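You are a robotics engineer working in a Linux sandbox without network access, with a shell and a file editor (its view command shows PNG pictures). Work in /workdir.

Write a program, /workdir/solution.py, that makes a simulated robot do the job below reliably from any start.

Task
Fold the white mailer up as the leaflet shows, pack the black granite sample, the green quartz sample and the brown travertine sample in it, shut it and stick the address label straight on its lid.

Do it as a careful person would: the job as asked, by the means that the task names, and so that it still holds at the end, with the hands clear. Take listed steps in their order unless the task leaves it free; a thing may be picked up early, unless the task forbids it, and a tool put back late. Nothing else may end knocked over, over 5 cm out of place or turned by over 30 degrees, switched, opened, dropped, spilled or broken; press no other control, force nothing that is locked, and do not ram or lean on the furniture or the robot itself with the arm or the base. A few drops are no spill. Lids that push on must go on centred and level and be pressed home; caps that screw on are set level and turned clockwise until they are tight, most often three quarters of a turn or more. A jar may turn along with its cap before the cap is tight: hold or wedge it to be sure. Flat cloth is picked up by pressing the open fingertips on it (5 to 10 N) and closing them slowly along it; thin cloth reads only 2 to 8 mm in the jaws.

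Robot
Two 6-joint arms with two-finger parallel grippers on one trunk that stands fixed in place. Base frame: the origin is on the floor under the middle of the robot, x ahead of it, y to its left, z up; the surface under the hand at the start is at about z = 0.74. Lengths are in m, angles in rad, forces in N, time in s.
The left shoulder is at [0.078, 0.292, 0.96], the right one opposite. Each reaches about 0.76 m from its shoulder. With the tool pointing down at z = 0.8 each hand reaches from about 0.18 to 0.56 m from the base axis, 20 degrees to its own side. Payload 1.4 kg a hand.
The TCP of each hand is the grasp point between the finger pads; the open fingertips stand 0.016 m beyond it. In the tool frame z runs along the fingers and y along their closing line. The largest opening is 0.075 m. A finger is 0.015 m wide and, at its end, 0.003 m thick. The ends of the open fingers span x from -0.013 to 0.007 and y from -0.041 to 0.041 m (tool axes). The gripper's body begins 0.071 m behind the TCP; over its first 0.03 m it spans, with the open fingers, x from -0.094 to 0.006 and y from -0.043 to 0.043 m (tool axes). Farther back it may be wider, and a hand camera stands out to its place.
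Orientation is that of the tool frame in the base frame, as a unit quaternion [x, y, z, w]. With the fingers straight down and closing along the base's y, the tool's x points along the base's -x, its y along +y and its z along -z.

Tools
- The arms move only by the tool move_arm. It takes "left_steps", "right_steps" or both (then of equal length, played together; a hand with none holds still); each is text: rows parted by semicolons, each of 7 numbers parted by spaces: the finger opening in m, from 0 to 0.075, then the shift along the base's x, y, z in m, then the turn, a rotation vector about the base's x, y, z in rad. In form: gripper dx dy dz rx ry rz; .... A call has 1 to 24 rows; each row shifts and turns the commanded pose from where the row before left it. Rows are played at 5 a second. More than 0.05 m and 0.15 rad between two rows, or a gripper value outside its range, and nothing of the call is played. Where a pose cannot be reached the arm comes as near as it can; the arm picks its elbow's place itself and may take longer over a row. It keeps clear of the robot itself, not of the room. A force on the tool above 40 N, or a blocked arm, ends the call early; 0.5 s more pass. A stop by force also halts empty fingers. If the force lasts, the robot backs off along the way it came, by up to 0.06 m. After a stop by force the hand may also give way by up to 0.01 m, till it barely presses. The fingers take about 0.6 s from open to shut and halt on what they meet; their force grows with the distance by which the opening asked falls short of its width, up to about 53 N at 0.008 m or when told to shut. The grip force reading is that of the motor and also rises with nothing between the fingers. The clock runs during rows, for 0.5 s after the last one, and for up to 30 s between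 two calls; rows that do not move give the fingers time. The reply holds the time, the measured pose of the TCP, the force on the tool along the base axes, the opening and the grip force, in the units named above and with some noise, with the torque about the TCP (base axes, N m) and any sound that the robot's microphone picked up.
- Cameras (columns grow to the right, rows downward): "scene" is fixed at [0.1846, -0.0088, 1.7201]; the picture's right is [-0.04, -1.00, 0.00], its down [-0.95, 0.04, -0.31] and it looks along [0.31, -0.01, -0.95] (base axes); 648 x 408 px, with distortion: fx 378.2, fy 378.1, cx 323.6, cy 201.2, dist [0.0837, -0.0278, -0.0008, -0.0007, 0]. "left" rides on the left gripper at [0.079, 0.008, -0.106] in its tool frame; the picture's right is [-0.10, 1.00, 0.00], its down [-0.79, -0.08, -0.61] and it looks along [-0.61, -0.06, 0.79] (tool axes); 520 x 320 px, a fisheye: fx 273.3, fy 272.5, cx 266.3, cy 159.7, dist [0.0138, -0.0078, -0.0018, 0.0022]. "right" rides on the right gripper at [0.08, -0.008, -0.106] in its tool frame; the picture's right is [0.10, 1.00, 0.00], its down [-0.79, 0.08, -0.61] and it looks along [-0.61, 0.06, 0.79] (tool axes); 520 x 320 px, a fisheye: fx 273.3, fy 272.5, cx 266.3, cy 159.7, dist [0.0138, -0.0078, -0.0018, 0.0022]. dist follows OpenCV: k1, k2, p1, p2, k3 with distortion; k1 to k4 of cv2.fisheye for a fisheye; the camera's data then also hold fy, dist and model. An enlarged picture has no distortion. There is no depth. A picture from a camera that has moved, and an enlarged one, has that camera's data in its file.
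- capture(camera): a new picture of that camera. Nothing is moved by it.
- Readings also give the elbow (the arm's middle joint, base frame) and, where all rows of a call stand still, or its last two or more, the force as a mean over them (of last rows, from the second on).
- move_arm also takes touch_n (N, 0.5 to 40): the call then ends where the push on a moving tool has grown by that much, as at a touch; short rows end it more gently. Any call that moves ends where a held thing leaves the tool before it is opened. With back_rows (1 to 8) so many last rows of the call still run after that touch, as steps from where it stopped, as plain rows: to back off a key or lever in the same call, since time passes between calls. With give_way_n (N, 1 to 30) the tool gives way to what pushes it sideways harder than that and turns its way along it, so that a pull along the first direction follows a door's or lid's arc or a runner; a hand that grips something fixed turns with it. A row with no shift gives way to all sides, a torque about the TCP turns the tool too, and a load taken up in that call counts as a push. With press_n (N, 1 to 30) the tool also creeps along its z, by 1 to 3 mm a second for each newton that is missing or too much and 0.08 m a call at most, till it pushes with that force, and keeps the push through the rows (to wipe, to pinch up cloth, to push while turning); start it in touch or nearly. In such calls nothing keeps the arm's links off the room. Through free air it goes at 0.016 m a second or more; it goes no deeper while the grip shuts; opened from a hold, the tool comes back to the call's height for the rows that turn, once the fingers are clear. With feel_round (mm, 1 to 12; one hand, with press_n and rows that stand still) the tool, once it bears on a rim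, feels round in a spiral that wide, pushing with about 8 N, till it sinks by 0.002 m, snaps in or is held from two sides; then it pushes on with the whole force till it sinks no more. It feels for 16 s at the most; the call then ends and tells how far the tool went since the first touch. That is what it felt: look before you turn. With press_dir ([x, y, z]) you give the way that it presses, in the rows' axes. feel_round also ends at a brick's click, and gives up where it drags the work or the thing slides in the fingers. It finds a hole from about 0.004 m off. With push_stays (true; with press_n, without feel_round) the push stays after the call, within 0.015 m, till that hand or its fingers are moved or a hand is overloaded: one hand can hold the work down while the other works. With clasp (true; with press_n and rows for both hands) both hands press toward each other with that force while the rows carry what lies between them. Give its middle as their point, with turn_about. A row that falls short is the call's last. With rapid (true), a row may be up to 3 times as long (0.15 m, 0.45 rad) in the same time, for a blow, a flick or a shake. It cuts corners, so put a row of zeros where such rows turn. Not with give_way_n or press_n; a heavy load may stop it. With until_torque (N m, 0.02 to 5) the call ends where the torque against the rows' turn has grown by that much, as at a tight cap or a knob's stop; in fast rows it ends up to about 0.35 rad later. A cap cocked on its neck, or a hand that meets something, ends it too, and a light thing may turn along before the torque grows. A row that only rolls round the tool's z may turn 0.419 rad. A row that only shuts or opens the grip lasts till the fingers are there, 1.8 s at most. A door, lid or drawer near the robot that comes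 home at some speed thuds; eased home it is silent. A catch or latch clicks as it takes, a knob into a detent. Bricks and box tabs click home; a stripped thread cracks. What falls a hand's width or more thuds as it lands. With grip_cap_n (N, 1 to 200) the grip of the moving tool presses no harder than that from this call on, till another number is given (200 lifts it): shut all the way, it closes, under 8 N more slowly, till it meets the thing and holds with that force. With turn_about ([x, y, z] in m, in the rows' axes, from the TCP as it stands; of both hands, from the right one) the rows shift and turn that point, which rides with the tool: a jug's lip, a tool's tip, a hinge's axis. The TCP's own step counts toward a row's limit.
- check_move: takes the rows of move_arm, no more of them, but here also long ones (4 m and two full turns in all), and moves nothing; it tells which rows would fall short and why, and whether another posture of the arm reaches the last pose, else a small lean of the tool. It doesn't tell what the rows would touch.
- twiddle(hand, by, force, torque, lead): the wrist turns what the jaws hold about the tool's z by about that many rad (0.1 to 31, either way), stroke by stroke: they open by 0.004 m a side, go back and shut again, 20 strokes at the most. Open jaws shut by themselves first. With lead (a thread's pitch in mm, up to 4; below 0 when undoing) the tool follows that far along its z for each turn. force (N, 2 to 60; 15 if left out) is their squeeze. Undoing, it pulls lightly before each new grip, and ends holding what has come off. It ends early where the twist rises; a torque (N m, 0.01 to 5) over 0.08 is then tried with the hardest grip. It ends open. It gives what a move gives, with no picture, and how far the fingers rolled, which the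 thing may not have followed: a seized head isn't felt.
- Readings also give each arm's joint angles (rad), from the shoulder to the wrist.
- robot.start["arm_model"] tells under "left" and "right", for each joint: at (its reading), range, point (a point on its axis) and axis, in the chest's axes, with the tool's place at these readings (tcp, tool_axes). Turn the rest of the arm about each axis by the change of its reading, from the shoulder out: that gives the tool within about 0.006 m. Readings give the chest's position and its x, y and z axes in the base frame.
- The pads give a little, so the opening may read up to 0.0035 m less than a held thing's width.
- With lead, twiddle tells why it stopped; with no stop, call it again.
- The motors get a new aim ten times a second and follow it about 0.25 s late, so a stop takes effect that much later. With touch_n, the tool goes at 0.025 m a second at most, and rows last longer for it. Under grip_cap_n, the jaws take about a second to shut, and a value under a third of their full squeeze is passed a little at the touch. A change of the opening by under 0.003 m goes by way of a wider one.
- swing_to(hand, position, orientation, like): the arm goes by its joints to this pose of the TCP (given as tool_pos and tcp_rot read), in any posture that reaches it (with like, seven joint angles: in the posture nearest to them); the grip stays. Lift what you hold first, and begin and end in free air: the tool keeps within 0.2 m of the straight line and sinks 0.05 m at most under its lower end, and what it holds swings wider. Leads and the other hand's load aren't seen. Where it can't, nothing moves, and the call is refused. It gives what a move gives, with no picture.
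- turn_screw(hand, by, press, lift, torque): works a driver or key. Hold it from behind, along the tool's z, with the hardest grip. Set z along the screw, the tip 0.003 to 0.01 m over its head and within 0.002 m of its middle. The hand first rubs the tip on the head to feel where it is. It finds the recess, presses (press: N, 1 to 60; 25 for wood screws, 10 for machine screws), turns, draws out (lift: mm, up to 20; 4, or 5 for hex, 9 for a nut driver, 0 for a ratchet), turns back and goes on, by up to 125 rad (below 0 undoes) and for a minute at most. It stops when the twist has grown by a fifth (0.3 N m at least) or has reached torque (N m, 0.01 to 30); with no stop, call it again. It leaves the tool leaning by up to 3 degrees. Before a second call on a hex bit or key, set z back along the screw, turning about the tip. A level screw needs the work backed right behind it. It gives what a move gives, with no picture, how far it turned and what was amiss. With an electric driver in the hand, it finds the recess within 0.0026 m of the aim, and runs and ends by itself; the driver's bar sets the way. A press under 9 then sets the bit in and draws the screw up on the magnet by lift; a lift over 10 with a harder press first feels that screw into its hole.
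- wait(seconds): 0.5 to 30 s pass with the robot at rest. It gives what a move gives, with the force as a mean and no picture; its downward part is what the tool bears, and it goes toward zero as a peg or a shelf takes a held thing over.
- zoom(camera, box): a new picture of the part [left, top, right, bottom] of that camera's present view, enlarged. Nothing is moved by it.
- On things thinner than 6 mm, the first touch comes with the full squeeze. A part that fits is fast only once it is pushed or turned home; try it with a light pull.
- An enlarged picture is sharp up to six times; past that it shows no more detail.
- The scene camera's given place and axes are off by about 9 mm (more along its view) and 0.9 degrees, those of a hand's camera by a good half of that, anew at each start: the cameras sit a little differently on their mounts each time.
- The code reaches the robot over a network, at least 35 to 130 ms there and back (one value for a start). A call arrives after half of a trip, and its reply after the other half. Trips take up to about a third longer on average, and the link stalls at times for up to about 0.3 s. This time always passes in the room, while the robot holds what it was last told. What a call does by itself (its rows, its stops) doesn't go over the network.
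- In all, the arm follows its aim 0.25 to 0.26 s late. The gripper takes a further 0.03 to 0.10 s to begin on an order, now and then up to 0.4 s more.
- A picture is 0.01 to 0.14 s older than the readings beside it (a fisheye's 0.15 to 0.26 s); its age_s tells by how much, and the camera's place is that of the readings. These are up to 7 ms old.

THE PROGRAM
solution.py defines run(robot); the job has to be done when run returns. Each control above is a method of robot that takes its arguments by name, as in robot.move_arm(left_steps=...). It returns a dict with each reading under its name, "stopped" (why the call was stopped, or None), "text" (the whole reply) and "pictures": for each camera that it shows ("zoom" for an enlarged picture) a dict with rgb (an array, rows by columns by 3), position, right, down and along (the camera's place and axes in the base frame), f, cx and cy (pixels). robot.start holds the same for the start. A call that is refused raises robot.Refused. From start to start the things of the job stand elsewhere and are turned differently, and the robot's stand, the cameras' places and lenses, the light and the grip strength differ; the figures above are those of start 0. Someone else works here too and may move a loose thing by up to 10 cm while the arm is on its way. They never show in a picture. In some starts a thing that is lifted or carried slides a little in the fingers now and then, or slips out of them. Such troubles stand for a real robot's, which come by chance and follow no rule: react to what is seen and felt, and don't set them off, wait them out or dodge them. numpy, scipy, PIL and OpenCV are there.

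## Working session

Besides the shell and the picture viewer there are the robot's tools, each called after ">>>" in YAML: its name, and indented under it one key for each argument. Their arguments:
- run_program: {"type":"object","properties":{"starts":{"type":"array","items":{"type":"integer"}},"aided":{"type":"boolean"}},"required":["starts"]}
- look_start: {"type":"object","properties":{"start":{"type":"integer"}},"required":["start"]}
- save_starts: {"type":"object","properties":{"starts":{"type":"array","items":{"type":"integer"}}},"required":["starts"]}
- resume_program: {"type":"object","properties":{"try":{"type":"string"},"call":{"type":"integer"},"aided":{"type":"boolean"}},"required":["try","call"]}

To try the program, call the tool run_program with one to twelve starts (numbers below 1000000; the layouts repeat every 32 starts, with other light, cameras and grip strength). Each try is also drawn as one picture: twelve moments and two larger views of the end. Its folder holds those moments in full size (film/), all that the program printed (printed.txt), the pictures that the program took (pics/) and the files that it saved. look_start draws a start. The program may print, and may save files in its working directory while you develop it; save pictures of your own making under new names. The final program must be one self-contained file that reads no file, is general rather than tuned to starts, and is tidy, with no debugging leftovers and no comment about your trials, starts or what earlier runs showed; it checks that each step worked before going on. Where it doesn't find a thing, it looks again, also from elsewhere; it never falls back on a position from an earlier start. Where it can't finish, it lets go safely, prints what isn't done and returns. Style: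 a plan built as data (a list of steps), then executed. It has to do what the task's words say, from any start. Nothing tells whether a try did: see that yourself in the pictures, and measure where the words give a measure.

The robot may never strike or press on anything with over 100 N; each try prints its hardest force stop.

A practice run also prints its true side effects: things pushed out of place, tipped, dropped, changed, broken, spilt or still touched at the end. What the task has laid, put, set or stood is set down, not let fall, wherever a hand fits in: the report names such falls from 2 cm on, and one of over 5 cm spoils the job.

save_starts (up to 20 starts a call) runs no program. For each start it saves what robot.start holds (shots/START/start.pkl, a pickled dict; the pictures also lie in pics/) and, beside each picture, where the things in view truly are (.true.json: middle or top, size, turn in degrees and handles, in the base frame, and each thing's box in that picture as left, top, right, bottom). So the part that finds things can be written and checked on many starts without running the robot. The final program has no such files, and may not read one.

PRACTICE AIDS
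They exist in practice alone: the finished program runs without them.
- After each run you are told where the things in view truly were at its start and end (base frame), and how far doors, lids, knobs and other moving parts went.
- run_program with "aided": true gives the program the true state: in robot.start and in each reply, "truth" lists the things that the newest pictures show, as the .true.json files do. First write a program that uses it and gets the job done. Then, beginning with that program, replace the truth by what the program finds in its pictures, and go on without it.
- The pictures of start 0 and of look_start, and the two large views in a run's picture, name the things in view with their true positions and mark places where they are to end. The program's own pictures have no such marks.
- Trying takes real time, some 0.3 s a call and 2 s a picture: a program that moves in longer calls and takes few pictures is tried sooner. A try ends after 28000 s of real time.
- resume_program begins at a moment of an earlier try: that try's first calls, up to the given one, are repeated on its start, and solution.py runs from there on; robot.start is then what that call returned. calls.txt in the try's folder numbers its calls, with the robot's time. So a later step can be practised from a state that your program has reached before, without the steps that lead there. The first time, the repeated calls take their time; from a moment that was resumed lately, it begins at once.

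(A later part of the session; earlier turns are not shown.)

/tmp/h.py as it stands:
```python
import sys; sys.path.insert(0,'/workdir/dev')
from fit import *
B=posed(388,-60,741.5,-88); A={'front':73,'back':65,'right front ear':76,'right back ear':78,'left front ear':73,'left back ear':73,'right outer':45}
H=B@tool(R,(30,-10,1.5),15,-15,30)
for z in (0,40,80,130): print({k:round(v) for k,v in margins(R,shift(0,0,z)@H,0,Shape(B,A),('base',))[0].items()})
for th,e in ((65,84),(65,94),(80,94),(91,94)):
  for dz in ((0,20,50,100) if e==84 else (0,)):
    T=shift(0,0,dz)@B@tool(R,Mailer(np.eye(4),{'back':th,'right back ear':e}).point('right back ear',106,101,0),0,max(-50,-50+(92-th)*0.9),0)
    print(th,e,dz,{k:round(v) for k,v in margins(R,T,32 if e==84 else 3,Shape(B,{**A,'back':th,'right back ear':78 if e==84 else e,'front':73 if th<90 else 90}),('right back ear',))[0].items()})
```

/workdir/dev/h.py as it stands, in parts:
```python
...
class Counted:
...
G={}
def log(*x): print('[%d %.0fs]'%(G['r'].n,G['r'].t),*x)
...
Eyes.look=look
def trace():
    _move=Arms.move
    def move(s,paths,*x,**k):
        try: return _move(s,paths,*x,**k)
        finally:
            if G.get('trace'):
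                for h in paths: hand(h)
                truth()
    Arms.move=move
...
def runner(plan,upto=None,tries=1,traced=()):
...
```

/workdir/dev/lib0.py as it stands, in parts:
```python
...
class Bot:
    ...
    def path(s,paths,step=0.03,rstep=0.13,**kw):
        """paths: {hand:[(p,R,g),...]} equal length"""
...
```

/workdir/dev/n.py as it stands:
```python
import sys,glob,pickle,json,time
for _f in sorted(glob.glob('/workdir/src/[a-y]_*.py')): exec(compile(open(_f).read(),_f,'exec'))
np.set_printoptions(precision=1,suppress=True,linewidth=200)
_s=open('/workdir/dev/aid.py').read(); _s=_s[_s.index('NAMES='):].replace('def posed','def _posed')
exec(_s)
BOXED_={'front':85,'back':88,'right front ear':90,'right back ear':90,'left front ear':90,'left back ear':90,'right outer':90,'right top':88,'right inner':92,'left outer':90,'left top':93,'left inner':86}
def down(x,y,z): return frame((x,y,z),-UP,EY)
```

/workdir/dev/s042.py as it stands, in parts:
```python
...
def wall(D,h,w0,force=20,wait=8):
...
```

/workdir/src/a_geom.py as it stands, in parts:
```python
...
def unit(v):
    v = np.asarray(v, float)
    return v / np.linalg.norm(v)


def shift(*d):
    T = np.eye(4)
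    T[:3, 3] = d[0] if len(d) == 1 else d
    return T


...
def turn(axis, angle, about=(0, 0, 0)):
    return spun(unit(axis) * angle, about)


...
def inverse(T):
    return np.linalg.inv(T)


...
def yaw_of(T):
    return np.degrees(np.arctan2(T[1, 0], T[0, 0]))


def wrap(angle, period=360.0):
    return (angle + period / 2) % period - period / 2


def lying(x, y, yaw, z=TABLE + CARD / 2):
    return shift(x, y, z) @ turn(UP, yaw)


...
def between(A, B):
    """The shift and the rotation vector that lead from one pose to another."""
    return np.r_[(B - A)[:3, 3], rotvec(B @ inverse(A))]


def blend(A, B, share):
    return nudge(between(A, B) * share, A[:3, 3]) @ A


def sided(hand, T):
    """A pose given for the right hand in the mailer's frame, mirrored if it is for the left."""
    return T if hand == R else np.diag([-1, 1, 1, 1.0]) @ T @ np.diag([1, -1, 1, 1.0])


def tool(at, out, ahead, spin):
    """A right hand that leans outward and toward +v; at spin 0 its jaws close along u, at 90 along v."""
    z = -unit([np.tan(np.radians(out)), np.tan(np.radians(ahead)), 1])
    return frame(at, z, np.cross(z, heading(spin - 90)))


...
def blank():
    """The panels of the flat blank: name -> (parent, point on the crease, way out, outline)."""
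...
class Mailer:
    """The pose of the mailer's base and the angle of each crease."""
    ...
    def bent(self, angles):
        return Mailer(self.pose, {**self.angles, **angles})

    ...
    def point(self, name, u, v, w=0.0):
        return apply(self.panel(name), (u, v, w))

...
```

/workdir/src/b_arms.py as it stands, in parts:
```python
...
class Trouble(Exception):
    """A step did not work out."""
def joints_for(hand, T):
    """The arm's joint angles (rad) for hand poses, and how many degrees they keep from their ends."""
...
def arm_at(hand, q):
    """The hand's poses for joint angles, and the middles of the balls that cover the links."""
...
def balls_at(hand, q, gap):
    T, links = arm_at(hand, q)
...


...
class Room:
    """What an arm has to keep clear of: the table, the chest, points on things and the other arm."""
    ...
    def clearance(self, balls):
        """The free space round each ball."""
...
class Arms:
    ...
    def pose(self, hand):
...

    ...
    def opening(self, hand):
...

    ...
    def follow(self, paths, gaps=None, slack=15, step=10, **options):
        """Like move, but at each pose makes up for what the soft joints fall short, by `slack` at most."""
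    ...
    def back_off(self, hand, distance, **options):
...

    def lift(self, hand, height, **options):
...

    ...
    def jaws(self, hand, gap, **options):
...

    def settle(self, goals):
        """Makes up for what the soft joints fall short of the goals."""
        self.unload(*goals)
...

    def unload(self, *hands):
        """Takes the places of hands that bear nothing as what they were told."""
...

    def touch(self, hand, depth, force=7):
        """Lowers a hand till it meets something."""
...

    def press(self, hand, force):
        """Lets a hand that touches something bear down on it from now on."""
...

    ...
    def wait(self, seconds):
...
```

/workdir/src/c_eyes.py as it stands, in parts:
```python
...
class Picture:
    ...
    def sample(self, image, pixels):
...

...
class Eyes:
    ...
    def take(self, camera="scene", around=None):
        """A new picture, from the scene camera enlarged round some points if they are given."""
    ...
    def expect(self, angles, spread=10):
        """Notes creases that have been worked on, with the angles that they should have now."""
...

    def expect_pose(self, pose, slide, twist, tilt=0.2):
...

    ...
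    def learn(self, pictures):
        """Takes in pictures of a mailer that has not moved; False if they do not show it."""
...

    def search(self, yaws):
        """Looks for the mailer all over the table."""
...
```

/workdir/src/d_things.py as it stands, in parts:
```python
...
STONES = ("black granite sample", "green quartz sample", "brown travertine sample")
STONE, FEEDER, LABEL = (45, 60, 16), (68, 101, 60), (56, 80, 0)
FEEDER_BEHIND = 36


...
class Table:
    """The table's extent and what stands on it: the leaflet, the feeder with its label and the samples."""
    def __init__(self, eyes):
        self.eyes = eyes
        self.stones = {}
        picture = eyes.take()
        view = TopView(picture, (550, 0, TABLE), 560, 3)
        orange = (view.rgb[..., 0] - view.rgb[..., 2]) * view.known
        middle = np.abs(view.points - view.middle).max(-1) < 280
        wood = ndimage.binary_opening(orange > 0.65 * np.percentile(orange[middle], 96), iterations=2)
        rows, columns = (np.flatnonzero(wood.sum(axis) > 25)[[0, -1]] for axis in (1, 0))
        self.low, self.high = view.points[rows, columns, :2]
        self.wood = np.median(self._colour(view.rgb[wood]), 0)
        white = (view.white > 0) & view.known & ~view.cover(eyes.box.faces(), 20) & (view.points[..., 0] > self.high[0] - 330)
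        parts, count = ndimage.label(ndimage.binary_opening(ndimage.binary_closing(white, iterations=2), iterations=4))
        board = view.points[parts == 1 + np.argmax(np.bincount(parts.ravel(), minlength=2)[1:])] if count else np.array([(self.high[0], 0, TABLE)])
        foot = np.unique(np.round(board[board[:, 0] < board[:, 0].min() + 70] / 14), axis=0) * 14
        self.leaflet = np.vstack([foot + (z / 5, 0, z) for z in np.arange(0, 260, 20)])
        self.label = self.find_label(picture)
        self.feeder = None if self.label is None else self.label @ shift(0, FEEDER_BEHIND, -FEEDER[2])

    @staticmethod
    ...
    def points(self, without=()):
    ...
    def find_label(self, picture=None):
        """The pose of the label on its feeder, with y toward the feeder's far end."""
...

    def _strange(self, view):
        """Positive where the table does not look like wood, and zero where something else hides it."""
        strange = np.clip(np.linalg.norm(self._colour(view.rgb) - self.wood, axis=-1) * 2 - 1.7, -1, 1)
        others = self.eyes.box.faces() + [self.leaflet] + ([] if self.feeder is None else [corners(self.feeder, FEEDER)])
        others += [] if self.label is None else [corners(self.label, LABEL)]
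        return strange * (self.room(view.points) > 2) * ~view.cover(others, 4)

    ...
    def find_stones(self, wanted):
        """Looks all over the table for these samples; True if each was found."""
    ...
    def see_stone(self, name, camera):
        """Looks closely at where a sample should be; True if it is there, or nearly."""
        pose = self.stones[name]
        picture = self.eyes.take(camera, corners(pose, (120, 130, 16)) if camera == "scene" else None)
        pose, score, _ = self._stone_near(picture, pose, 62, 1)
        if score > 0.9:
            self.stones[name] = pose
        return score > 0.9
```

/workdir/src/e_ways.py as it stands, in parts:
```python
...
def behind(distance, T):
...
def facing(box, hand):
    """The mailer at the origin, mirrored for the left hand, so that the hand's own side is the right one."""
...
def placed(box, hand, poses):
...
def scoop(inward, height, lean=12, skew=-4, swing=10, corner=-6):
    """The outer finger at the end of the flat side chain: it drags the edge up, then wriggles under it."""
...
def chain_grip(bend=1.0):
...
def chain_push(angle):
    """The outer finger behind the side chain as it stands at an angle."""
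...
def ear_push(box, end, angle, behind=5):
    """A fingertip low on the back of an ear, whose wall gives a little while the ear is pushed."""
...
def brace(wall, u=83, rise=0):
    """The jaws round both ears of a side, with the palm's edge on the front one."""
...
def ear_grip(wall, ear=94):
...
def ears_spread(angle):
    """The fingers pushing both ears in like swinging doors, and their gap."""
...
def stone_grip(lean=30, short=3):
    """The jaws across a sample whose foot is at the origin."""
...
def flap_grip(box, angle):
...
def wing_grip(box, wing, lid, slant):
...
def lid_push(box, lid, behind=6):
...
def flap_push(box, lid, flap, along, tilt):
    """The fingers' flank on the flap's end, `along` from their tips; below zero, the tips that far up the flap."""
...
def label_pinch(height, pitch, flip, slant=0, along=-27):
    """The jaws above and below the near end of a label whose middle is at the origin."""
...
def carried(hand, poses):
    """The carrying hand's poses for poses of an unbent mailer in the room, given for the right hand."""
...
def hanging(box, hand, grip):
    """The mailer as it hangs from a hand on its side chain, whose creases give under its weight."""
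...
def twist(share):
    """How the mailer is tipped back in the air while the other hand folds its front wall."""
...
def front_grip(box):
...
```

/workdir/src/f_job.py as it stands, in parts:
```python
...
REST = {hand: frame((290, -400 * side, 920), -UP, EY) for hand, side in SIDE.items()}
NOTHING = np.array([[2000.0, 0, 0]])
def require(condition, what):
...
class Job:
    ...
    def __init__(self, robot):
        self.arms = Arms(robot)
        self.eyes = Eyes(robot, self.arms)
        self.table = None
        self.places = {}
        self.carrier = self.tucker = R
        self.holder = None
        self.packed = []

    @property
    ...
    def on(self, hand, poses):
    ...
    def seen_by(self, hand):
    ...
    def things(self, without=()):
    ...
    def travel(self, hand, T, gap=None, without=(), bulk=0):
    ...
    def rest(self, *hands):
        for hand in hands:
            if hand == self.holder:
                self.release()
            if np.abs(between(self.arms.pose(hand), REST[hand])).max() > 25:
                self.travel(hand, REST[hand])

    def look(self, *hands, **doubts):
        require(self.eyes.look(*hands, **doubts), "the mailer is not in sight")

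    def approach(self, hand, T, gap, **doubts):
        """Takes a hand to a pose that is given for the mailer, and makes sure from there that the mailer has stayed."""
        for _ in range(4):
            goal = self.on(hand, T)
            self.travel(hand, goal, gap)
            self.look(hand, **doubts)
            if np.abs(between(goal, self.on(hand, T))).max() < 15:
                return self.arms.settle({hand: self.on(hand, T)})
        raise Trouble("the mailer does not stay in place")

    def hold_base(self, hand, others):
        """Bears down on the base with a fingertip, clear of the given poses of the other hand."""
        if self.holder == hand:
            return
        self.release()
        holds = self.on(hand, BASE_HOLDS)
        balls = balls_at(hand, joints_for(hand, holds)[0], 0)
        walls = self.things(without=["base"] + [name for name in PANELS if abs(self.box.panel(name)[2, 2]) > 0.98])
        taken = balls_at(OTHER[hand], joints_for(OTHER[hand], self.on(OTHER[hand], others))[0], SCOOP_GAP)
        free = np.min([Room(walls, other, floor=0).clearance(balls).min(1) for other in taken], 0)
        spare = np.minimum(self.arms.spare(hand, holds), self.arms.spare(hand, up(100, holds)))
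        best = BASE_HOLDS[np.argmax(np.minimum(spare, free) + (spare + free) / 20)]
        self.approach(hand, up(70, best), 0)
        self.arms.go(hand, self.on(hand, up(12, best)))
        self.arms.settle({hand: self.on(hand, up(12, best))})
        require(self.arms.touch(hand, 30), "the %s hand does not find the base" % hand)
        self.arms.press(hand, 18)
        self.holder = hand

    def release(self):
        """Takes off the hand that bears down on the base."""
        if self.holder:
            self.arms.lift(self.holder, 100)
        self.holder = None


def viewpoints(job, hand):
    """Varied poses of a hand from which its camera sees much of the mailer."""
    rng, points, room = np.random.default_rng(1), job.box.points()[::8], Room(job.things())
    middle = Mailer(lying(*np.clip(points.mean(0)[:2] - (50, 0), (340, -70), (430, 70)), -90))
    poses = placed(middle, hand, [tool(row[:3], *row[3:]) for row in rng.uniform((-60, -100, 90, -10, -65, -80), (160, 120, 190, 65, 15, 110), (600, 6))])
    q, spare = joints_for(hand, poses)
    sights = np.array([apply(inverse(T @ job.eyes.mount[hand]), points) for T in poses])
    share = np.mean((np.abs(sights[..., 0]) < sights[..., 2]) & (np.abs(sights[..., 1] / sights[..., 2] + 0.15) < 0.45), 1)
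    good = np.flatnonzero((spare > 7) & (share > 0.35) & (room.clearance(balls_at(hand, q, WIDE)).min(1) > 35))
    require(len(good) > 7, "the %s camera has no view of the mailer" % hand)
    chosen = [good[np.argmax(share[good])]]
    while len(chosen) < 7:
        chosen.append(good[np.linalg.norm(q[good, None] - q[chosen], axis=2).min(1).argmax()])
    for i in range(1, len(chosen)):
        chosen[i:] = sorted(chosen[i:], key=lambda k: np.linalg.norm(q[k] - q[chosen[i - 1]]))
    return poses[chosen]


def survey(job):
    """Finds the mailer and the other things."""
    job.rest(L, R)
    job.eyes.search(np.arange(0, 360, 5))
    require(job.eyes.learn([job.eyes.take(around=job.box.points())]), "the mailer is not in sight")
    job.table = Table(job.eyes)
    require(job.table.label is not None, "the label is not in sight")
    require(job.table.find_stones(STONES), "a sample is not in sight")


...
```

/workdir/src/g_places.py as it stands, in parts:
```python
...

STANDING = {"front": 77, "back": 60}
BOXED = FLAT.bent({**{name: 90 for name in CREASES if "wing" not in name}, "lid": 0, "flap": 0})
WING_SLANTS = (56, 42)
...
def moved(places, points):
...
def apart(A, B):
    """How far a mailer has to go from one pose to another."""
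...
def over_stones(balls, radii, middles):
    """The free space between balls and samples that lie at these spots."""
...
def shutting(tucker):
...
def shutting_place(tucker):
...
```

```bash
cd /workdir; python3 - <<'E'
s=open('src/f_job.py').read()
a=s.index('    def hold_base('); b=s.index('def viewpoints')
s=s[:a]+'''    def release(self):
        """Takes off the hand that holds the mailer down."""
        (hand, hold), self.holder = self.holder, (None, None)
        if hold == "base":
            self.arms.lift(hand, 100)
        elif hold:
            self.arms.jaws(hand, 34)
            self.arms.go(hand, behind(30, self.arms.aim[hand]), up(70, behind(45, self.arms.aim[hand])))


'''+s[b:]
s=s.replace("self.holder = None\n        self.packed","self.holder = (None, None)\n        self.slide, self.needed = [], None\n        self.packed").replace("if hand == self.holder:","if hand == self.holder[0]:")
open('src/f_job.py','w').write(s)
s=open('src/g_places.py').read()
s=s.replace('STANDING = {"front": 77, "back": 60}','STANDING = {"front": 77, "back": 60}')
open('src/g_places.py','w').write(s)
s=open('src/f_job.py').read()
s=s.replace('''    """Finds the mailer and the other things."""
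    job.rest(L, R)
    job.eyes.search(np.arange(0, 360, 5))
    require(job.eyes.learn([job.eyes.take(around=job.box.points())]), "the mailer is not in sight")
''','''    """Finds the mailer and the other things."""
    job.rest(L, R)
    if job.table is None:
        job.eyes.search(np.arange(0, 360, 5))
    job.look(creep=0)
''')
open('src/f_job.py','w').write(s)
E
cat > src/h_stones.py <<'E'


# ---------------------------------------------------------------- moving the samples

PACKING = ((30, 3),)
ANY_LEAN = ((30, 3), (15, 2), (0, 0), (40, 5), (46, 15))


def raised(points):
    return points[points[:, 2] > TABLE + 2 * CARD]


def grip_ease(job, hand, name, poses, gap):
    """How well a hand can come down to these poses at a sample."""
    spare = np.minimum(job.arms.spare(hand, poses), job.arms.spare(hand, up(100, poses)))
    room = Room(raised(job.things(without=[name])), floor=0)
    return np.minimum(spare, 4 + room.clearance(balls_at(hand, joints_for(hand, poses)[0], gap)).min(-1))


def stone_hold(job, name, leans):
    """The best way to grip a sample: its ease, the hand, the turn from the sample, the grip and the width."""
    options = []
    for hand in SIDE:
        for yaw in (0, 90, 180, 270):
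            width = STONE[yaw // 90 % 2]
            for lean, short in leans:
                grip = stone_grip(lean, short)
                ease = grip_ease(job, hand, name, job.table.stones[name] @ turn(UP, yaw) @ grip, min(WIDE, width + 25))
                options.append((min(ease, 9) - (width - STONE[0]) / 5 - abs(lean - 30) / 10 + ease / 50, ease, hand, yaw, grip, width))
    return max(options, key=lambda option: option[0])[1:]


def find_stone(job, name):
    """Makes sure where a sample lies, if need be by looking all over the table."""
    if not job.table.see_stone(name, "scene"):
        job.rest(L, R)
        job.look()
        require(job.table.find_stones([other for other in STONES if other not in job.packed]), "the %s is not in sight" % name)


def pick_stone(job, name, leans):
    """Lifts a sample; returns the hand, the turn from the sample, the grip and the width."""
    arms, stones = job.arms, job.table.stones
    for _ in range(4):
        ease, hand, yaw, grip, width = stone_hold(job, name, leans)
        require(ease > -2, "the %s cannot be gripped" % name)
        before = stones[name]
        job.rest(OTHER[hand])
        job.travel(hand, behind(70, before @ turn(UP, yaw) @ grip), min(WIDE, width + 25))
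        if not job.table.see_stone(name, hand):
            job.rest(hand)
            find_stone(job, name)
        elif apart(stones[name], before) < 45:
            break
    else:
        raise Trouble("the %s does not stay in place" % name)
    T = stones[name] @ turn(UP, yaw) @ grip
    arms.go(hand, up(26, T))
    arms.settle({hand: up(22, T)})
    arms.touch(hand, 30, 6)
    require((arms.pose(hand) - T)[2, 3] < 8, "a finger has come down on the %s" % name)
    arms.lift(hand, 2)
    arms.grip(hand, width - 5, width + 4, "the " + name)
    arms.carrying = True
    arms.lift(hand, 110)
    return hand, yaw, grip, width


def set_stone(job, hand, T, width):
    """Lowers the sample from above a pose till it bears on something, and lets go."""
    arms = job.arms
    above = arms.aim[hand]
    arms.go(hand, up(14, T))
    arms.settle({hand: up(12, T)})
    require(arms.touch(hand, 45, 6), "the sample does not come to rest")
    arms.carrying = False
    arms.jaws(hand, min(WIDE, width + 11))
    arms.go(hand, shift(0, 0, above[2, 3] - arms.aim[hand][2, 3]) @ arms.aim[hand])


def park_stone(job, name):
    """Lays a sample where it is out of the work's way and easy to take again."""
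    hand, yaw, grip, width = pick_stone(job, name, ANY_LEAN)
    spots = np.mgrid[215:680:12, -460:480:12].reshape(2, -1).T
    spots = spots[(job.table.room(spots) > 30) & (SIDE[hand] * spots[:, 1] < 60)]
    near = cKDTree(job.things(without=[name])[:, :2]).query(spots)[0]
    spots, near = spots[near > 50], near[near > 50]
    poses = np.array([lying(x, y, np.degrees(np.arctan2(y - SHOULDER[hand][1], x - SHOULDER[hand][0])) - 90, TABLE) for x, y in spots])
    ease = np.minimum(grip_ease(job, hand, name, poses @ grip, 70), grip_ease(job, hand, name, poses @ stone_grip(), 70))
    free = np.concatenate([over_stones(*job.needed, part) for part in np.array_split(spots, 20)])
    score = np.min([ease, free / 2 + 2, job.table.room(spots) / 2 - 15, np.full(len(spots), 11)], 0)
    spot = poses[np.argmax(score - np.linalg.norm(spots - job.table.stones[name][:2, 3], axis=1) / 200)]
    job.travel(hand, up(100, spot @ grip), without=[name], bulk=25)
    set_stone(job, hand, spot @ grip, width)
    job.table.stones[name] = spot @ turn(UP, -yaw)


def clear_stones(job):
    """Moves the samples that lie in the way of the folding."""
    for name in STONES:
        if over_stones(*job.needed, job.table.stones[name][None, :2, 3])[0] < 4:
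            find_stone(job, name)
            park_stone(job, name)


def pack_stone(job, name):
    """Lays a sample in the middle of the mailer, on those that are in it already."""
    job.release()
    find_stone(job, name)
    if stone_hold(job, name, PACKING)[0] < 3:
        park_stone(job, name)
    hand, _, grip, width = pick_stone(job, name, PACKING)
    level = CARD / 2 + STONE[2] * len(job.packed)
    job.approach(hand, shift(0, -8, 115) @ grip, 0, without=[name], bulk=22)
    set_stone(job, hand, job.on(hand, shift(0, 2, level) @ grip), width)
    job.packed.append(name)
    del job.table.stones[name]
E
cat > src/i_fold.py <<'E'


# ---------------------------------------------------------------- folding the walls

PUSHED = np.array([(u, 0, 0) for u in np.arange(-220, 221, 40)] + [(0, v, 0) for v in np.arange(-100, 281, 38)]
                  + [(u, v, 0) for u in (-100, -50, 50, 100) for v in (-90, 90, 180)]) + UP * CARD / 2


def bear_down(job, hand, T, force):
    """Sets a fingertip down at a pose from above, and presses."""
    job.arms.go(hand, up(12, T))
    job.arms.settle({hand: up(12, T)})
    require(job.arms.touch(hand, 30), "the %s hand does not find the mailer" % hand)
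    job.arms.press(hand, force)


def slide_once(job, goal):
    """Draws the flat blank toward a pose under a fingertip of each hand."""
    arms, room = job.arms, Room(raised(job.things()), floor=0)
    tips = moved(np.array([blend(job.box.pose, goal, share) for share in np.linspace(0, 1, 5)]), PUSHED)
    poses, ease = {}, {}
    for hand in SIDE:
        poses[hand] = np.tile(lying(0, 0, -90) @ sided(hand, tool((0, 0, 0), 20, -18, 20)), tips.shape[:2] + (1, 1))
        poses[hand][..., :3, 3] = tips
        free = room.clearance(balls_at(hand, joints_for(hand, poses[hand])[0], 0)).min(-1)
        ease[hand] = np.min([arms.spare(hand, poses[hand]), free, job.table.room(tips) - 10], (0, 1))
    between_hands = (tips[:, :, None, 1] - tips[:, None, :, 1]).min(0)
    score = np.minimum(np.minimum(ease[L][:, None], ease[R]), np.minimum(12, (between_hands - 90) / 6)) + np.minimum(between_hands, 260) / 100
    if score.max() < 4:
        return False
    paths = {hand: poses[hand][:, i] for hand, i in zip(SIDE, np.unravel_index(score.argmax(), score.shape))}
    before = job.box.pose
    for hand in SIDE:
        job.travel(hand, up(50, paths[hand][0]), 0)
    job.look(L, R, creep=0)
    if apart(before, job.box.pose) < 12:
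        for hand in SIDE:
            bear_down(job, hand, paths[hand][0], 14)
        arms.move({hand: [up(arms.aim[hand][2, 3] - T[2, 3], T) for T in paths[hand][1:]] for hand in SIDE}, step=12, press_n=14, press_dir=[0, 0, -1])
        lag = {hand: shift((arms.aim[hand] - arms.pose(hand))[:3, 3] * (1, 1, 0)) for hand in SIDE}
        arms.move({hand: [lag[hand] @ arms.aim[hand]] * 4 + [arms.aim[hand]] for hand in SIDE}, step=12)
        arms.move({hand: [up(70, arms.aim[hand])] for hand in SIDE})
        job.eyes.expect_pose(goal, 12, 5)
        job.look(L, R, creep=0)
    return True


def slide_blank(job):
    """Brings the flat blank to where a hand can get under its side."""
    for goal in job.slide:
        for _ in range(6):
            if apart(job.box.pose, goal) > (14 if goal is job.slide[-1] else 25):
                most = min(1, 50 / (1e-6 + abs(between(job.box.pose, goal)[5])))
                require(any(slide_once(job, blend(job.box.pose, goal, most * share)) for share in (1, 0.6, 0.3)), "the blank cannot be slid")


def hold_base(job, hand, others):
    """Bears down on the base with a fingertip, clear of the given poses of the other hand."""
    if job.holder == (hand, "base"):
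        return
    job.release()
    holds = job.on(hand, BASE_HOLDS)
    balls = balls_at(hand, joints_for(hand, holds)[0], 0)
    taken = balls_at(OTHER[hand], joints_for(OTHER[hand], job.on(OTHER[hand], others))[0], SCOOP_GAP)
    free = np.min([Room(raised(job.things()), other, floor=0).clearance(balls).min(1) for other in taken], 0)
    spare = np.minimum(job.arms.spare(hand, holds), job.arms.spare(hand, up(100, holds)))
    best = BASE_HOLDS[np.argmax(np.minimum(spare, free) + (spare + free) / 20)]
    if Room(NOTHING, job.arms.balls(OTHER[hand]), floor=0).clearance(balls_at(hand, joints_for(hand, job.on(hand, up(70, best)))[0], 0)).min() < 40:
        job.travel(OTHER[hand], job.on(OTHER[hand], scoop(-14, 110)))
    job.approach(hand, up(70, best), 0)
    bear_down(job, hand, job.on(hand, best), 18)
    job.holder = (hand, "base")


def get_under(job, hand, then):
    """Works a finger under the end of a flat side chain, and goes on through some more poses."""
    arms = job.arms
    job.approach(hand, scoop(-14, 60), SCOOP_GAP, **job.steadiness())
    beside = job.on(hand, scoop(-14, 0))
    arms.go(hand, up(12, beside))
    arms.settle({hand: up(12, beside)})
    level = 1.5
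    if job.table.room(job.box.point("base", SIDE[hand] * (CHAIN_END + 14), 0)) > 10 and arms.touch(hand, 20, 6):
        level = (arms.pose(hand) - beside)[2, 3]
    arms.go(hand, *up(level, job.on(hand, SCOOP_UP)), step=6)
    arms.go(hand, *up(level, job.on(hand, SCOOP_UNDER + then)), step=14)


def take_up(job):
    """Grips the blank by a side chain and lifts it."""
    arms, hand = job.arms, job.carrier
    hold_base(job, OTHER[hand], SCOOP_UP + SCOOP_UNDER)
    get_under(job, hand, SCOOP_GRIP)
    arms.go(hand, job.on(hand, chain_grip()), gap=25, step=10)
    arms.grip(hand, 1, 5, "the side of the blank")
    job.rest(OTHER[hand])
    arms.carrying = True
    arms.lift(hand, 270, step=20)


def carry(job, T):
    """Takes the hanging blank through the air, by the arm's joints."""
    hand = job.carrier
    job.arms.go(hand, *arm_at(hand, np.linspace(*joints_for(hand, np.array([job.arms.aim[hand], T]))[0], 7)[1:])[0], step=22)


def fold_front(job):
    """Folds the front wall in the air: one hand turns the wall and the other the blank."""
    arms, hand, other = job.arms, job.carrier, OTHER[job.carrier]

    def stage(share):
        grip = job.places["twist"] @ carried(hand, twist(share))
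        box = hanging(job.box.bent({"front": max(135 * share, job.box.angles["front"])}), hand, grip)
        return box, {hand: grip, other: placed(box, other, front_grip(facing(box, other)))}

    def through(shares):
        arms.move({one: [stage(share)[1][one] for share in shares] for one in SIDE}, step=20)

    box, poses = stage(job.box.angles["front"] / 135)
    carry(job, poses[hand])
    arms.settle({hand: poses[hand]})
    arms.travel(other, behind(70, poses[other]), np.vstack([box.points(), job.table.points()]), SCOOP_GAP)
    arms.settle({other: behind(70, poses[other])})
    arms.go(other, poses[other])
    arms.grip(other, 1, 5, "the front wall")
    through(np.linspace(max(0, job.box.angles["front"] / 135), 1, 11)[1:])
    arms.wait(10)
    through((0.9, 0.8, 0.7, 0.63))
    arms.carrying = False
    arms.jaws(other, 40)
    arms.back_off(other, 70)
    arms.carrying = True
    job.eyes.expect({"front": STANDING["front"]})
    arms.travel(other, REST[other], np.vstack([hanging(job.box, hand, arms.pose(hand)).points(), job.table.points()]))


def fold_back(job):
    """Folds the back wall against the table by tipping the base over it."""
    arms, hand = job.arms, job.carrier
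    there, back = (job.places["topple"] @ carried(hand, poses) for poses in (TOPPLE, RIGHTING))
    carry(job, there[0])
    arms.settle({hand: there[0]})
    arms.go(hand, *there[1:], step=20)
    arms.wait(15)
    arms.go(hand, *back, step=20)
    job.eyes.expect({"back": STANDING["back"]})


def set_down(job):
    """Lays the blank where its sides are to be folded."""
    arms, hand = job.arms, job.carrier
    T = placed(Mailer(job.places["sides"]), hand, chain_grip())
    carry(job, up(250, T))
    arms.go(hand, up(10, T), step=18)
    arms.settle({hand: T})
    arms.carrying = False
    arms.jaws(hand, 30)
    arms.back_off(hand, 55, step=15)
    arms.lift(hand, 80)
    job.eyes.expect_pose(job.places["sides"], 12, 5)
    job.look(hand)


def fold_ends(job):
    """Folds the front and the back wall up."""
    take_up(job)
    if job.box.angles["front"] < 60:
        fold_front(job)
    if job.box.angles["back"] < 45:
        fold_back(job)
    set_down(job)
    require(job.box.angles["front"] > 60 and job.box.angles["back"] > 45, "a wall has not stayed up")


def fold_ear(job, hand, end):
    """Pushes an ear in, well past square, so that it stays there."""
    arms, ear = job.arms, "%s %s ear" % (hand, end)
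    if job.box.angles[ear] > 62:
        return
    hold_base(job, OTHER[hand], [ear_push(job.seen_by(hand), wall, angle) for wall in EAR_LEANS for angle in (75, 145)])
    now = max(job.box.angles[ear], 0)
    job.approach(hand, up(30, behind(70, ear_push(job.seen_by(hand), end, now, 16))), 0, **job.steadiness())
    box = job.seen_by(hand)
    start = job.on(hand, ear_push(box, end, now, 16))
    arms.go(hand, up(20, start))
    arms.settle({hand: up(20, start)})
    arms.go(hand, start, *job.on(hand, [ear_push(box, end, angle) for angle in np.linspace(now, 145, 8)]), step=12)
    arms.wait(7)
    arms.go(hand, *job.on(hand, [ear_push(box, end, angle) for angle in (115, 90, 65, 50)]), step=15)
    arms.go(hand, job.on(hand, up(30, behind(70, ear_push(box, end, 45, 12)))))
    job.eyes.expect({ear: 76})
    job.eyes.expect({end: job.box.angles[end]}, 5)
    job.look(hand, **job.steadiness())
    require(job.box.angles[ear] > 62, "the %s has not stayed in" % ear)


def hold_side(job, hand):
    """Grips a finished side and bears down on it."""
    if job.holder == (hand, "side"):
        return
    job.release()
    job.approach(hand, behind(75, SIDE_SEAT), 26)
    job.arms.go(hand, job.on(hand, SIDE_SEAT), step=15)
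    job.arms.jaws(hand, 11)
    job.arms.touch(hand, 30)
    job.arms.grip(hand, 5, 12, "the side")
    job.arms.press(hand, 20)
    job.holder = (hand, "side")


def spread_ears(job, hand):
    """Pushes both ears of the second side in again, once the first side keeps their walls upright."""
    arms, ears = job.arms, ["%s %s ear" % (hand, end) for end in EAR_LEANS]
    hold_side(job, OTHER[hand])
    job.approach(hand, up(60, ears_spread(50)[0]), 28, **job.steadiness())
    for angles, pause in (((50, 70, 90, 105, 120, 135, 150, 160), 6), ((150, 135, 120, 105, 90, 70), 0.5)):
        poses, gaps = zip(*map(ears_spread, angles))
        arms.go(hand, *job.on(hand, poses), gap=gaps, step=8)
        arms.wait(pause)
    arms.lift(hand, 70)
    job.eyes.expect(dict.fromkeys(ears, 90), 6)


def raise_side(job, hand):
    """Lifts a side chain and creases it at the base."""
    arms, outer = job.arms, hand + " outer"
    if job.box.angles[outer] > 25:
        return
    if OTHER[hand] in job.locked:
        hold_side(job, OTHER[hand])
    else:
        hold_base(job, OTHER[hand], SCOOP_UNDER + [chain_push(100)])
    get_under(job, hand, [scoop(35, 35, 50, 0, 0, 6)])
    arms.go(hand, *job.on(hand, [chain_push(angle) for angle in (30, 45, 60, 75, 90 if job.locked else 100)]), step=15)
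    arms.wait(4)
    arms.go(hand, *job.on(hand, [chain_push(angle) for angle in (80, 60, 40)]), step=15)
    arms.back_off(hand, 60)
    job.eyes.expect({outer: 45})
    job.look(hand, **job.steadiness())
    require(job.box.angles[outer] > 25, "the %s side has not stayed up" % hand)


def brace_walls(job, hand):
    """Holds the front and the back wall upright by this hand's two ears."""
    arms, other = job.arms, OTHER[hand]
    if job.holder == (hand, "ears"):
        return
    job.release()
    job.approach(hand, brace(job.box.angles["front"], 86, 75), 36)
    front = job.box.angles["front"]
    arms.go(hand, job.on(hand, brace(front, 86, 15)), step=15)
    arms.settle({hand: job.on(hand, brace(front, 86, 13))})
    job.holder = (hand, "loose")
    require(arms.touch(hand, 35), "the %s hand does not find the front ear" % hand)
    landed = arms.aim[hand] @ inverse(job.on(hand, brace(front, 86)))
    for angle in (min(front + 10, 88), 88, 93):
        arms.go(hand, landed @ job.on(hand, brace(angle)), step=4, press_n=10, press_dir=[0, 0, -1])
    arms.press(hand, 14)
    job.eyes.expect({"front": 90, hand + " front ear": 90, hand + " back ear": 85, other + " front ear": 85}, 5)
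    job.approach(other, up(60, ear_grip(job.box.angles["back"], 84)), 32, **job.steadiness())
    back = job.box.angles["back"]
    arms.go(other, job.on(other, ear_grip(back, (job.box.angles[other + " back ear"] + 90) / 2)), step=12)
    arms.go(other, *[job.on(other, ear_grip(back))] * 4, gap=0, grip_cap_n=200)
    require(1 < arms.opening(other) < 5, "the %s hand has missed the back ear" % other)
    arms.go(other, *job.on(other, [ear_grip(angle) for angle in np.linspace(back, 97, 5)[1:]]), step=6)
    arms.jaws(hand, 0)
    arms.press(hand, 16)
    arms.jaws(other, 22)
    arms.go(other, behind(30, arms.aim[other]), up(60, behind(50, arms.aim[other])))
    job.eyes.expect({"back": 89, hand + " back ear": 90, other + " back ear": 85}, 4)
    job.holder = (hand, "ears")


def lock_side(job, hand):
    """Rolls a side chain over the ears and presses it down till its tabs click."""
    arms, other = job.arms, OTHER[hand]
    if job.locked:
        hold_side(job, other)
    else:
        brace_walls(job, other)
    job.approach(hand, behind(70, ROLL_OUTSIDE), WIDE, **job.steadiness())
    arms.go(hand, job.on(hand, ROLL_OUTSIDE))
    arms.settle({hand: job.on(hand, ROLL_OUTSIDE)})
    arms.go(hand, *job.on(hand, ROLL_OVER), step=12)
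    for T, gap in zip(job.on(hand, ROLL_DOWN), CURL_GAPS):
        arms.go(hand, T, gap=gap, step=8, grip_cap_n=25)
    arms.heard = ""
    arms.go(hand, *[job.on(hand, SIDE_SQUEEZE)] * 2, gap=14, grip_cap_n=200)
    arms.go(hand, *[job.on(hand, SIDE_SQUEEZE)] * 4, gap=0)
    arms.go(hand, *[job.on(hand, SIDE_SEAT)] * 2, gap=11, step=8)
    arms.touch(hand, 30)
    arms.press(hand, 18)
    job.eyes.expect({name: 90 for name in CREASES if name.startswith(hand) and "wing" not in name}, 3)
    require("click" in arms.heard, "the %s side has not clicked home" % hand)
    job.locked.append(hand)
    arms.jaws(hand, 0)
    arms.press(hand, 20)
    job.release()
    job.holder = (hand, "side")
E
cat > src/j_lid.py <<'E'


# ---------------------------------------------------------------- the lid and the label

def move_box(job, goal):
    """Slides the folded box to a pose by one of its sides."""
    arms = job.arms
    for _ in range(3):
        if apart(job.box.pose, goal) < 14:
            return
        ends = np.array([job.box.pose, goal])
        hand = max(SIDE, key=lambda one: arms.spare(one, ends @ sided(one, SIDE_GRIP)).min() - 20 * SIDE[one] * np.sign(goal[1, 3]))
        job.rest(OTHER[hand])
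        job.approach(hand, behind(65, SIDE_GRIP), 26)
        arms.go(hand, job.on(hand, SIDE_GRIP), step=15)
        arms.settle({hand: job.on(hand, SIDE_GRIP)})
        arms.grip(hand, 5, 12, "the side")
        arms.follow({hand: [goal @ sided(hand, SIDE_GRIP)]}, slack=10, step=12)
        arms.jaws(hand, 26)
        arms.back_off(hand, 65)
        job.eyes.expect_pose(goal, 6, 3)
        job.look(hand)


def place_box(job):
    """Brings the box to where both hands can work its lid."""
    job.release()
    job.look()
    job.tucker = max(SIDE, key=lambda hand: shutting(hand).best(job, shutting_place(hand)[None], apart(job.box.pose, shutting_place(hand)) / 50)[1])
    move_box(job, shutting_place(job.tucker))


def crease_flap(job):
    """Bends the tuck flap once, so that it folds at its crease later."""
    arms, hand = job.arms, job.tucker
    if job.box.angles["flap"] > 20:
        return
    job.rest(OTHER[hand])
    job.approach(hand, behind(60, flap_grip(job.seen_by(hand), 0)), 30)
    box = job.seen_by(hand)
    arms.go(hand, job.on(hand, flap_grip(box, 0)))
    arms.grip(hand, 1, 5, "the flap")
    arms.go(hand, *up(-2, job.on(hand, [flap_grip(box, angle) for angle in (10, 20, 30, 40, 50, 58, 66)])), step=12)
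    arms.wait(4)
    arms.go(hand, *job.on(hand, [flap_grip(box, angle) for angle in (55, 45, 35)]), step=12)
    arms.jaws(hand, 30)
    arms.back_off(hand, 60)
    job.eyes.expect({"flap": 32})
    job.look(hand)
    require(job.box.angles["flap"] > 15, "the flap has not taken its crease")


def start_wings(job):
    """Folds both wings in and tips the lid till they are within the sides."""
    arms, slants = job.arms, dict(zip((job.tucker, OTHER[job.tucker]), WING_SLANTS))

    def grip(hand, wing, lid):
        return wing_grip(job.seen_by(hand), wing, lid, slants[hand])

    def now(hand):
        return grip(hand, job.box.angles[hand + " wing"], job.box.angles["lid"])

    for hand in slants:
        job.approach(hand, behind(65, now(hand)), 30)
    arms.move({hand: [job.on(hand, now(hand))] for hand in SIDE}, step=12)
    arms.move({hand: [arms.aim[hand]] * 3 for hand in SIDE}, dict.fromkeys(SIDE, 0), grip_cap_n=200)
    require(all(1 < arms.opening(hand) < 5 for hand in SIDE), "a hand has missed its wing")
    lid = job.box.angles["lid"]
    arms.move({hand: up(-4, job.on(hand, [grip(hand, wing, lid) for wing in np.linspace(job.box.angles[hand + " wing"], 94, 7)[1:]]))
               for hand in SIDE}, step=12)
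    arms.move({hand: up(-4, job.on(hand, [grip(hand, 94, angle) for angle in np.linspace(lid, 40, 6)[1:]])) for hand in SIDE}, step=12)
    arms.wait(3)
    job.eyes.expect({"lid": 38, "left wing": 90, "right wing": 90}, 5)


def tuck_lid(job):
    """One finger closes the lid while the other folds the flap and guides it in behind the front wall."""
    arms, hand, other = job.arms, job.tucker, OTHER[job.tucker]

    def on_lid(angle, off=6):
        return job.on(other, lid_push(job.seen_by(other), angle, off))

    arms.jaws(other, 20)
    arms.back_off(other, 55)
    job.approach(other, lid_push(job.seen_by(other), 38, 24), 0, tilt=2, slide=10)
    arms.follow({other: [on_lid(job.box.angles["lid"], 7)]}, slack=6)
    arms.jaws(hand, 20)
    arms.back_off(hand, 55)
    job.approach(hand, up(22, flap_push(job.seen_by(hand), job.box.angles["lid"], job.box.angles["flap"], 22, 5)), 0, tilt=1)
    for row in FLAP_FOLD:
        arms.follow({hand: [job.on(hand, flap_push(job.seen_by(hand), *row))], other: [on_lid(row[0])]}, slack=6, step=6)
    arms.follow({hand: [job.on(hand, SHOEHORN)], other: [on_lid(41)]}, slack=6, step=6)
    arms.follow({other: [on_lid(angle) for angle in (45, 49, 53, 57, 61, 65)]}, slack=6, step=6)
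    arms.back_off(hand, 50)
    arms.unload(other)
    arms.go(other, *[on_lid(angle) for angle in (70, 78, 85)], step=6)
    arms.touch(other, 25, 9)
    arms.press(other, 14)
    arms.wait(8)
    arms.lift(other, 60, step=6)
    job.eyes.expect({"lid": 92, "flap": 88, "left wing": 90, "right wing": 90}, 5)
    job.look(L, R, slide=10)
    require(job.box.angles["back"] + job.box.angles["lid"] > 172, "the lid has not stayed shut")


def shut_lid(job):
    start_wings(job)
    tuck_lid(job)


def stick_label(job):
    """Peels the label off its feeder, lays it straight on the lid and dabs it down."""
    arms, hand, other = job.arms, R, L

    def on_lid():
        return job.box.pose @ shift(LABEL_ASIDE, 0, 74)

    def ease(way):
        poses = np.array([behind(45, job.table.label @ label_pinch(0, 15, *way)), job.table.label @ label_pinch(0, 15, *way),
                          job.table.label @ label_pinch(80, 15, *way), on_lid() @ label_pinch(55, 22, *way), on_lid() @ label_pinch(10, 22, *way)])
        room = Room(job.things(without=["label"]), floor=TABLE - 5)
        return min(arms.spare(hand, poses).min(), room.clearance(balls_at(hand, joints_for(hand, poses)[0], 20))[:, FINGERS:].min(), 10) - abs(way[1]) / 10

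    job.rest(L, R)
    job.look()
    job.table.see_label()
    way = max(((flip, slant) for flip in (1, -1) for slant in (0, -15, 15, -30, 30, -45, 45)), key=ease)
    label = job.table.label
    job.travel(hand, behind(45, label @ label_pinch(0, 15, *way)), 30)
    arms.settle({hand: behind(45, label @ label_pinch(0, 15, *way))})
    arms.follow({hand: [label @ label_pinch(0, 15, *way)]}, slack=8)
    arms.jaws(hand, 10)
    arms.jaws(hand, 0, grip_cap_n=200)
    arms.go(hand, *[label @ label_pinch(height, 15, *way, along) for along, height in ((-27, 7), (-26, 15), (-24, 25), (-20, 45), (-20, 80))], step=6)
    job.travel(hand, on_lid() @ label_pinch(70, 22, *way, -31), without=["label"], bulk=25)
    job.look()
    arms.settle({hand: on_lid() @ label_pinch(55, 22, *way, -31)})
    arms.follow({hand: [on_lid() @ label_pinch(height, 22, *way, -30) for height in (38, 28, 18, 9)]}, slack=6)
    dabs = [on_lid() @ sided(other, tool((0, v, 0), 25, 0, 90)) for v in (24, 8, -8, -22)]
    job.travel(other, up(30, dabs[0]), 30)
    bear_down(job, other, dabs[0], 8)
    arms.jaws(hand, 10)
    arms.go(hand, shift(-35 * unit(arms.aim[hand][:3, 2] * (1, 1, 0))) @ arms.aim[hand], step=3)
    arms.back_off(hand, 50)
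    for T in dabs[1:]:
        arms.lift(other, 12)
        bear_down(job, other, T, 8)
    arms.lift(other, 60)
    job.rest(L, R)
E
cat > src/y_plan.py <<'E'


# ---------------------------------------------------------------- the plan

PLAN = [
    ("find the things on the table", survey),
    ("align the left hand", align, L),
    ("align the right hand", align, R),
    ("find the things again", survey),
    ("choose where to work", choose_places),
    ("move samples out of the way", clear_stones),
    ("slide the blank into reach", slide_blank),
    ("fold the front and the back wall up", fold_ends),
    ("fold the left front ear in", fold_ear, L, "front"),
    ("fold the left back ear in", fold_ear, L, "back"),
    ("fold the right front ear in", fold_ear, R, "front"),
    ("fold the right back ear in", fold_ear, R, "back"),
    ("raise the right side", raise_side, R),
    ("lock the right side", lock_side, R),
    ("square the left ears", spread_ears, L),
    ("raise the left side", raise_side, L),
    ("lock the left side", lock_side, L),
    *[("pack the " + name, pack_stone, name) for name in STONES],
    ("set the box straight", place_box),
    ("crease the flap", crease_flap),
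    ("shut the lid", shut_lid),
    ("stick the label on", stick_label),
]
E
python3 - <<'E'
s=open('/workdir/src/f_job.py').read()
s=s.replace("        self.packed = []\n","        self.locked, self.packed = [], []\n")
s=s.replace('''    def approach(self, hand, T, gap, **doubts):''','''    def steadiness(self):
        """How far the mailer may have gone since the last look; a hand that holds it off the middle tilts it."""
        return {"slide": 6, "tilt": 0.5 if self.holder[1] in (None, "base") else 2}

    def approach(self, hand, T, gap, without=(), bulk=0, **doubts):''')
s=s.replace("            self.travel(hand, goal, gap)\n","            self.travel(hand, goal, gap, without, bulk)\n")
s=s.replace('''        require(self.eyes.look(*hands, **doubts), "the mailer is not in sight")
''','''        """Finds the mailer again; a hand that holds it off its middle tilts it a little."""
        doubts = {"tilt": 0.3 if self.holder[1] in (None, "base") else 2, **doubts}
        require(self.eyes.look(*hands, **doubts), "the mailer is not in sight")
''')
a=s.index('    def steadiness'); b=s.index('    def approach'); s=s[:a]+s[b:]
open('/workdir/src/f_job.py','w').write(s)
s=open('/workdir/src/i_fold.py').read().replace(", **job.steadiness()","")
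open('/workdir/src/i_fold.py','w').write(s)
s=open('/workdir/src/d_things.py').read()
s=s.replace('''        self.label = self.find_label(picture)
        self.feeder = None if self.label is None else self.label @ shift(0, FEEDER_BEHIND, -FEEDER[2])
''','''        self.label = self.feeder = None
        self.see_label(picture)
''')
s=s.replace('''    def _strange(self''','''    def see_label(self, picture=None):
        """Looks for the label on its feeder; True if it is there."""
        self.label = self.find_label(picture)
        if self.label is not None:
            self.feeder = self.label @ shift(0, FEEDER_BEHIND, -FEEDER[2])
        return self.label is not None

    def _strange(self''')
s=s.replace("FEEDER_BEHIND = 36\n","FEEDER_BEHIND, LABEL_ASIDE = 36, 18\n")
s=s.replace('''        if score > 0.9:
            self.stones[name] = pose
''','''        if score > 0.9:
            self.stones[name] = lying(*pose[:2, 3], yaw_of(self.stones[name]) + wrap(yaw_of(pose) - yaw_of(self.stones[name]), 180), TABLE)
''')
open('/workdir/src/d_things.py','w').write(s)
s=open('/workdir/dev/h.py').read()
s=s.replace("def trace():",'''_see=Table.see_stone
def see(s,name,cam):
    ok=_see(s,name,cam); t=G['r'].T.things.get(name); P=s.stones[name]
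    log('stone',name[:5],cam,ok,f1(P[:2,3]),'' if t is None else 'err'+f1([*(P[:2,3]-1000*np.array(t['centre'][:2])),wrap(yaw_of(P)-t['yaw'],180)])); return ok
Table.see_stone=see
_cp=N.choose_places
def choose_places(job):
    opts=_cp(job); t=job.table; log('table',f1(t.low),f1(t.high),'leaflet',int(t.leaflet[:,0].min()),'carrier',job.carrier,'stones',f1(over_stones(*job.needed,np.array([p[:2,3] for p in t.stones.values()]))))
    for sc,h,slide,_,works in opts:
        if h==job.carrier: log('     ',len(slide) and f1([*slide[0][:2,3],yaw_of(slide[0])]),*['%s%s%.0f'%(n,f1([*p[:2,3],yaw_of(p)]),s) for n,(w,p,s) in works.items()])
PLAN[:]=[(p[0],choose_places) if p[1] is _cp else p for p in PLAN]
def trace():''')
open('/workdir/dev/h.py','w').write(s)
E
cat > solution.py <<'E'
import sys; sys.path.insert(0,'/workdir/dev')
from h import *
run=runner(PLAN,traced=(7,))
E
python3 -c "import solution"; python3 -m pyflakes --version
```

```text
python3.13: No module named pyflakes
```

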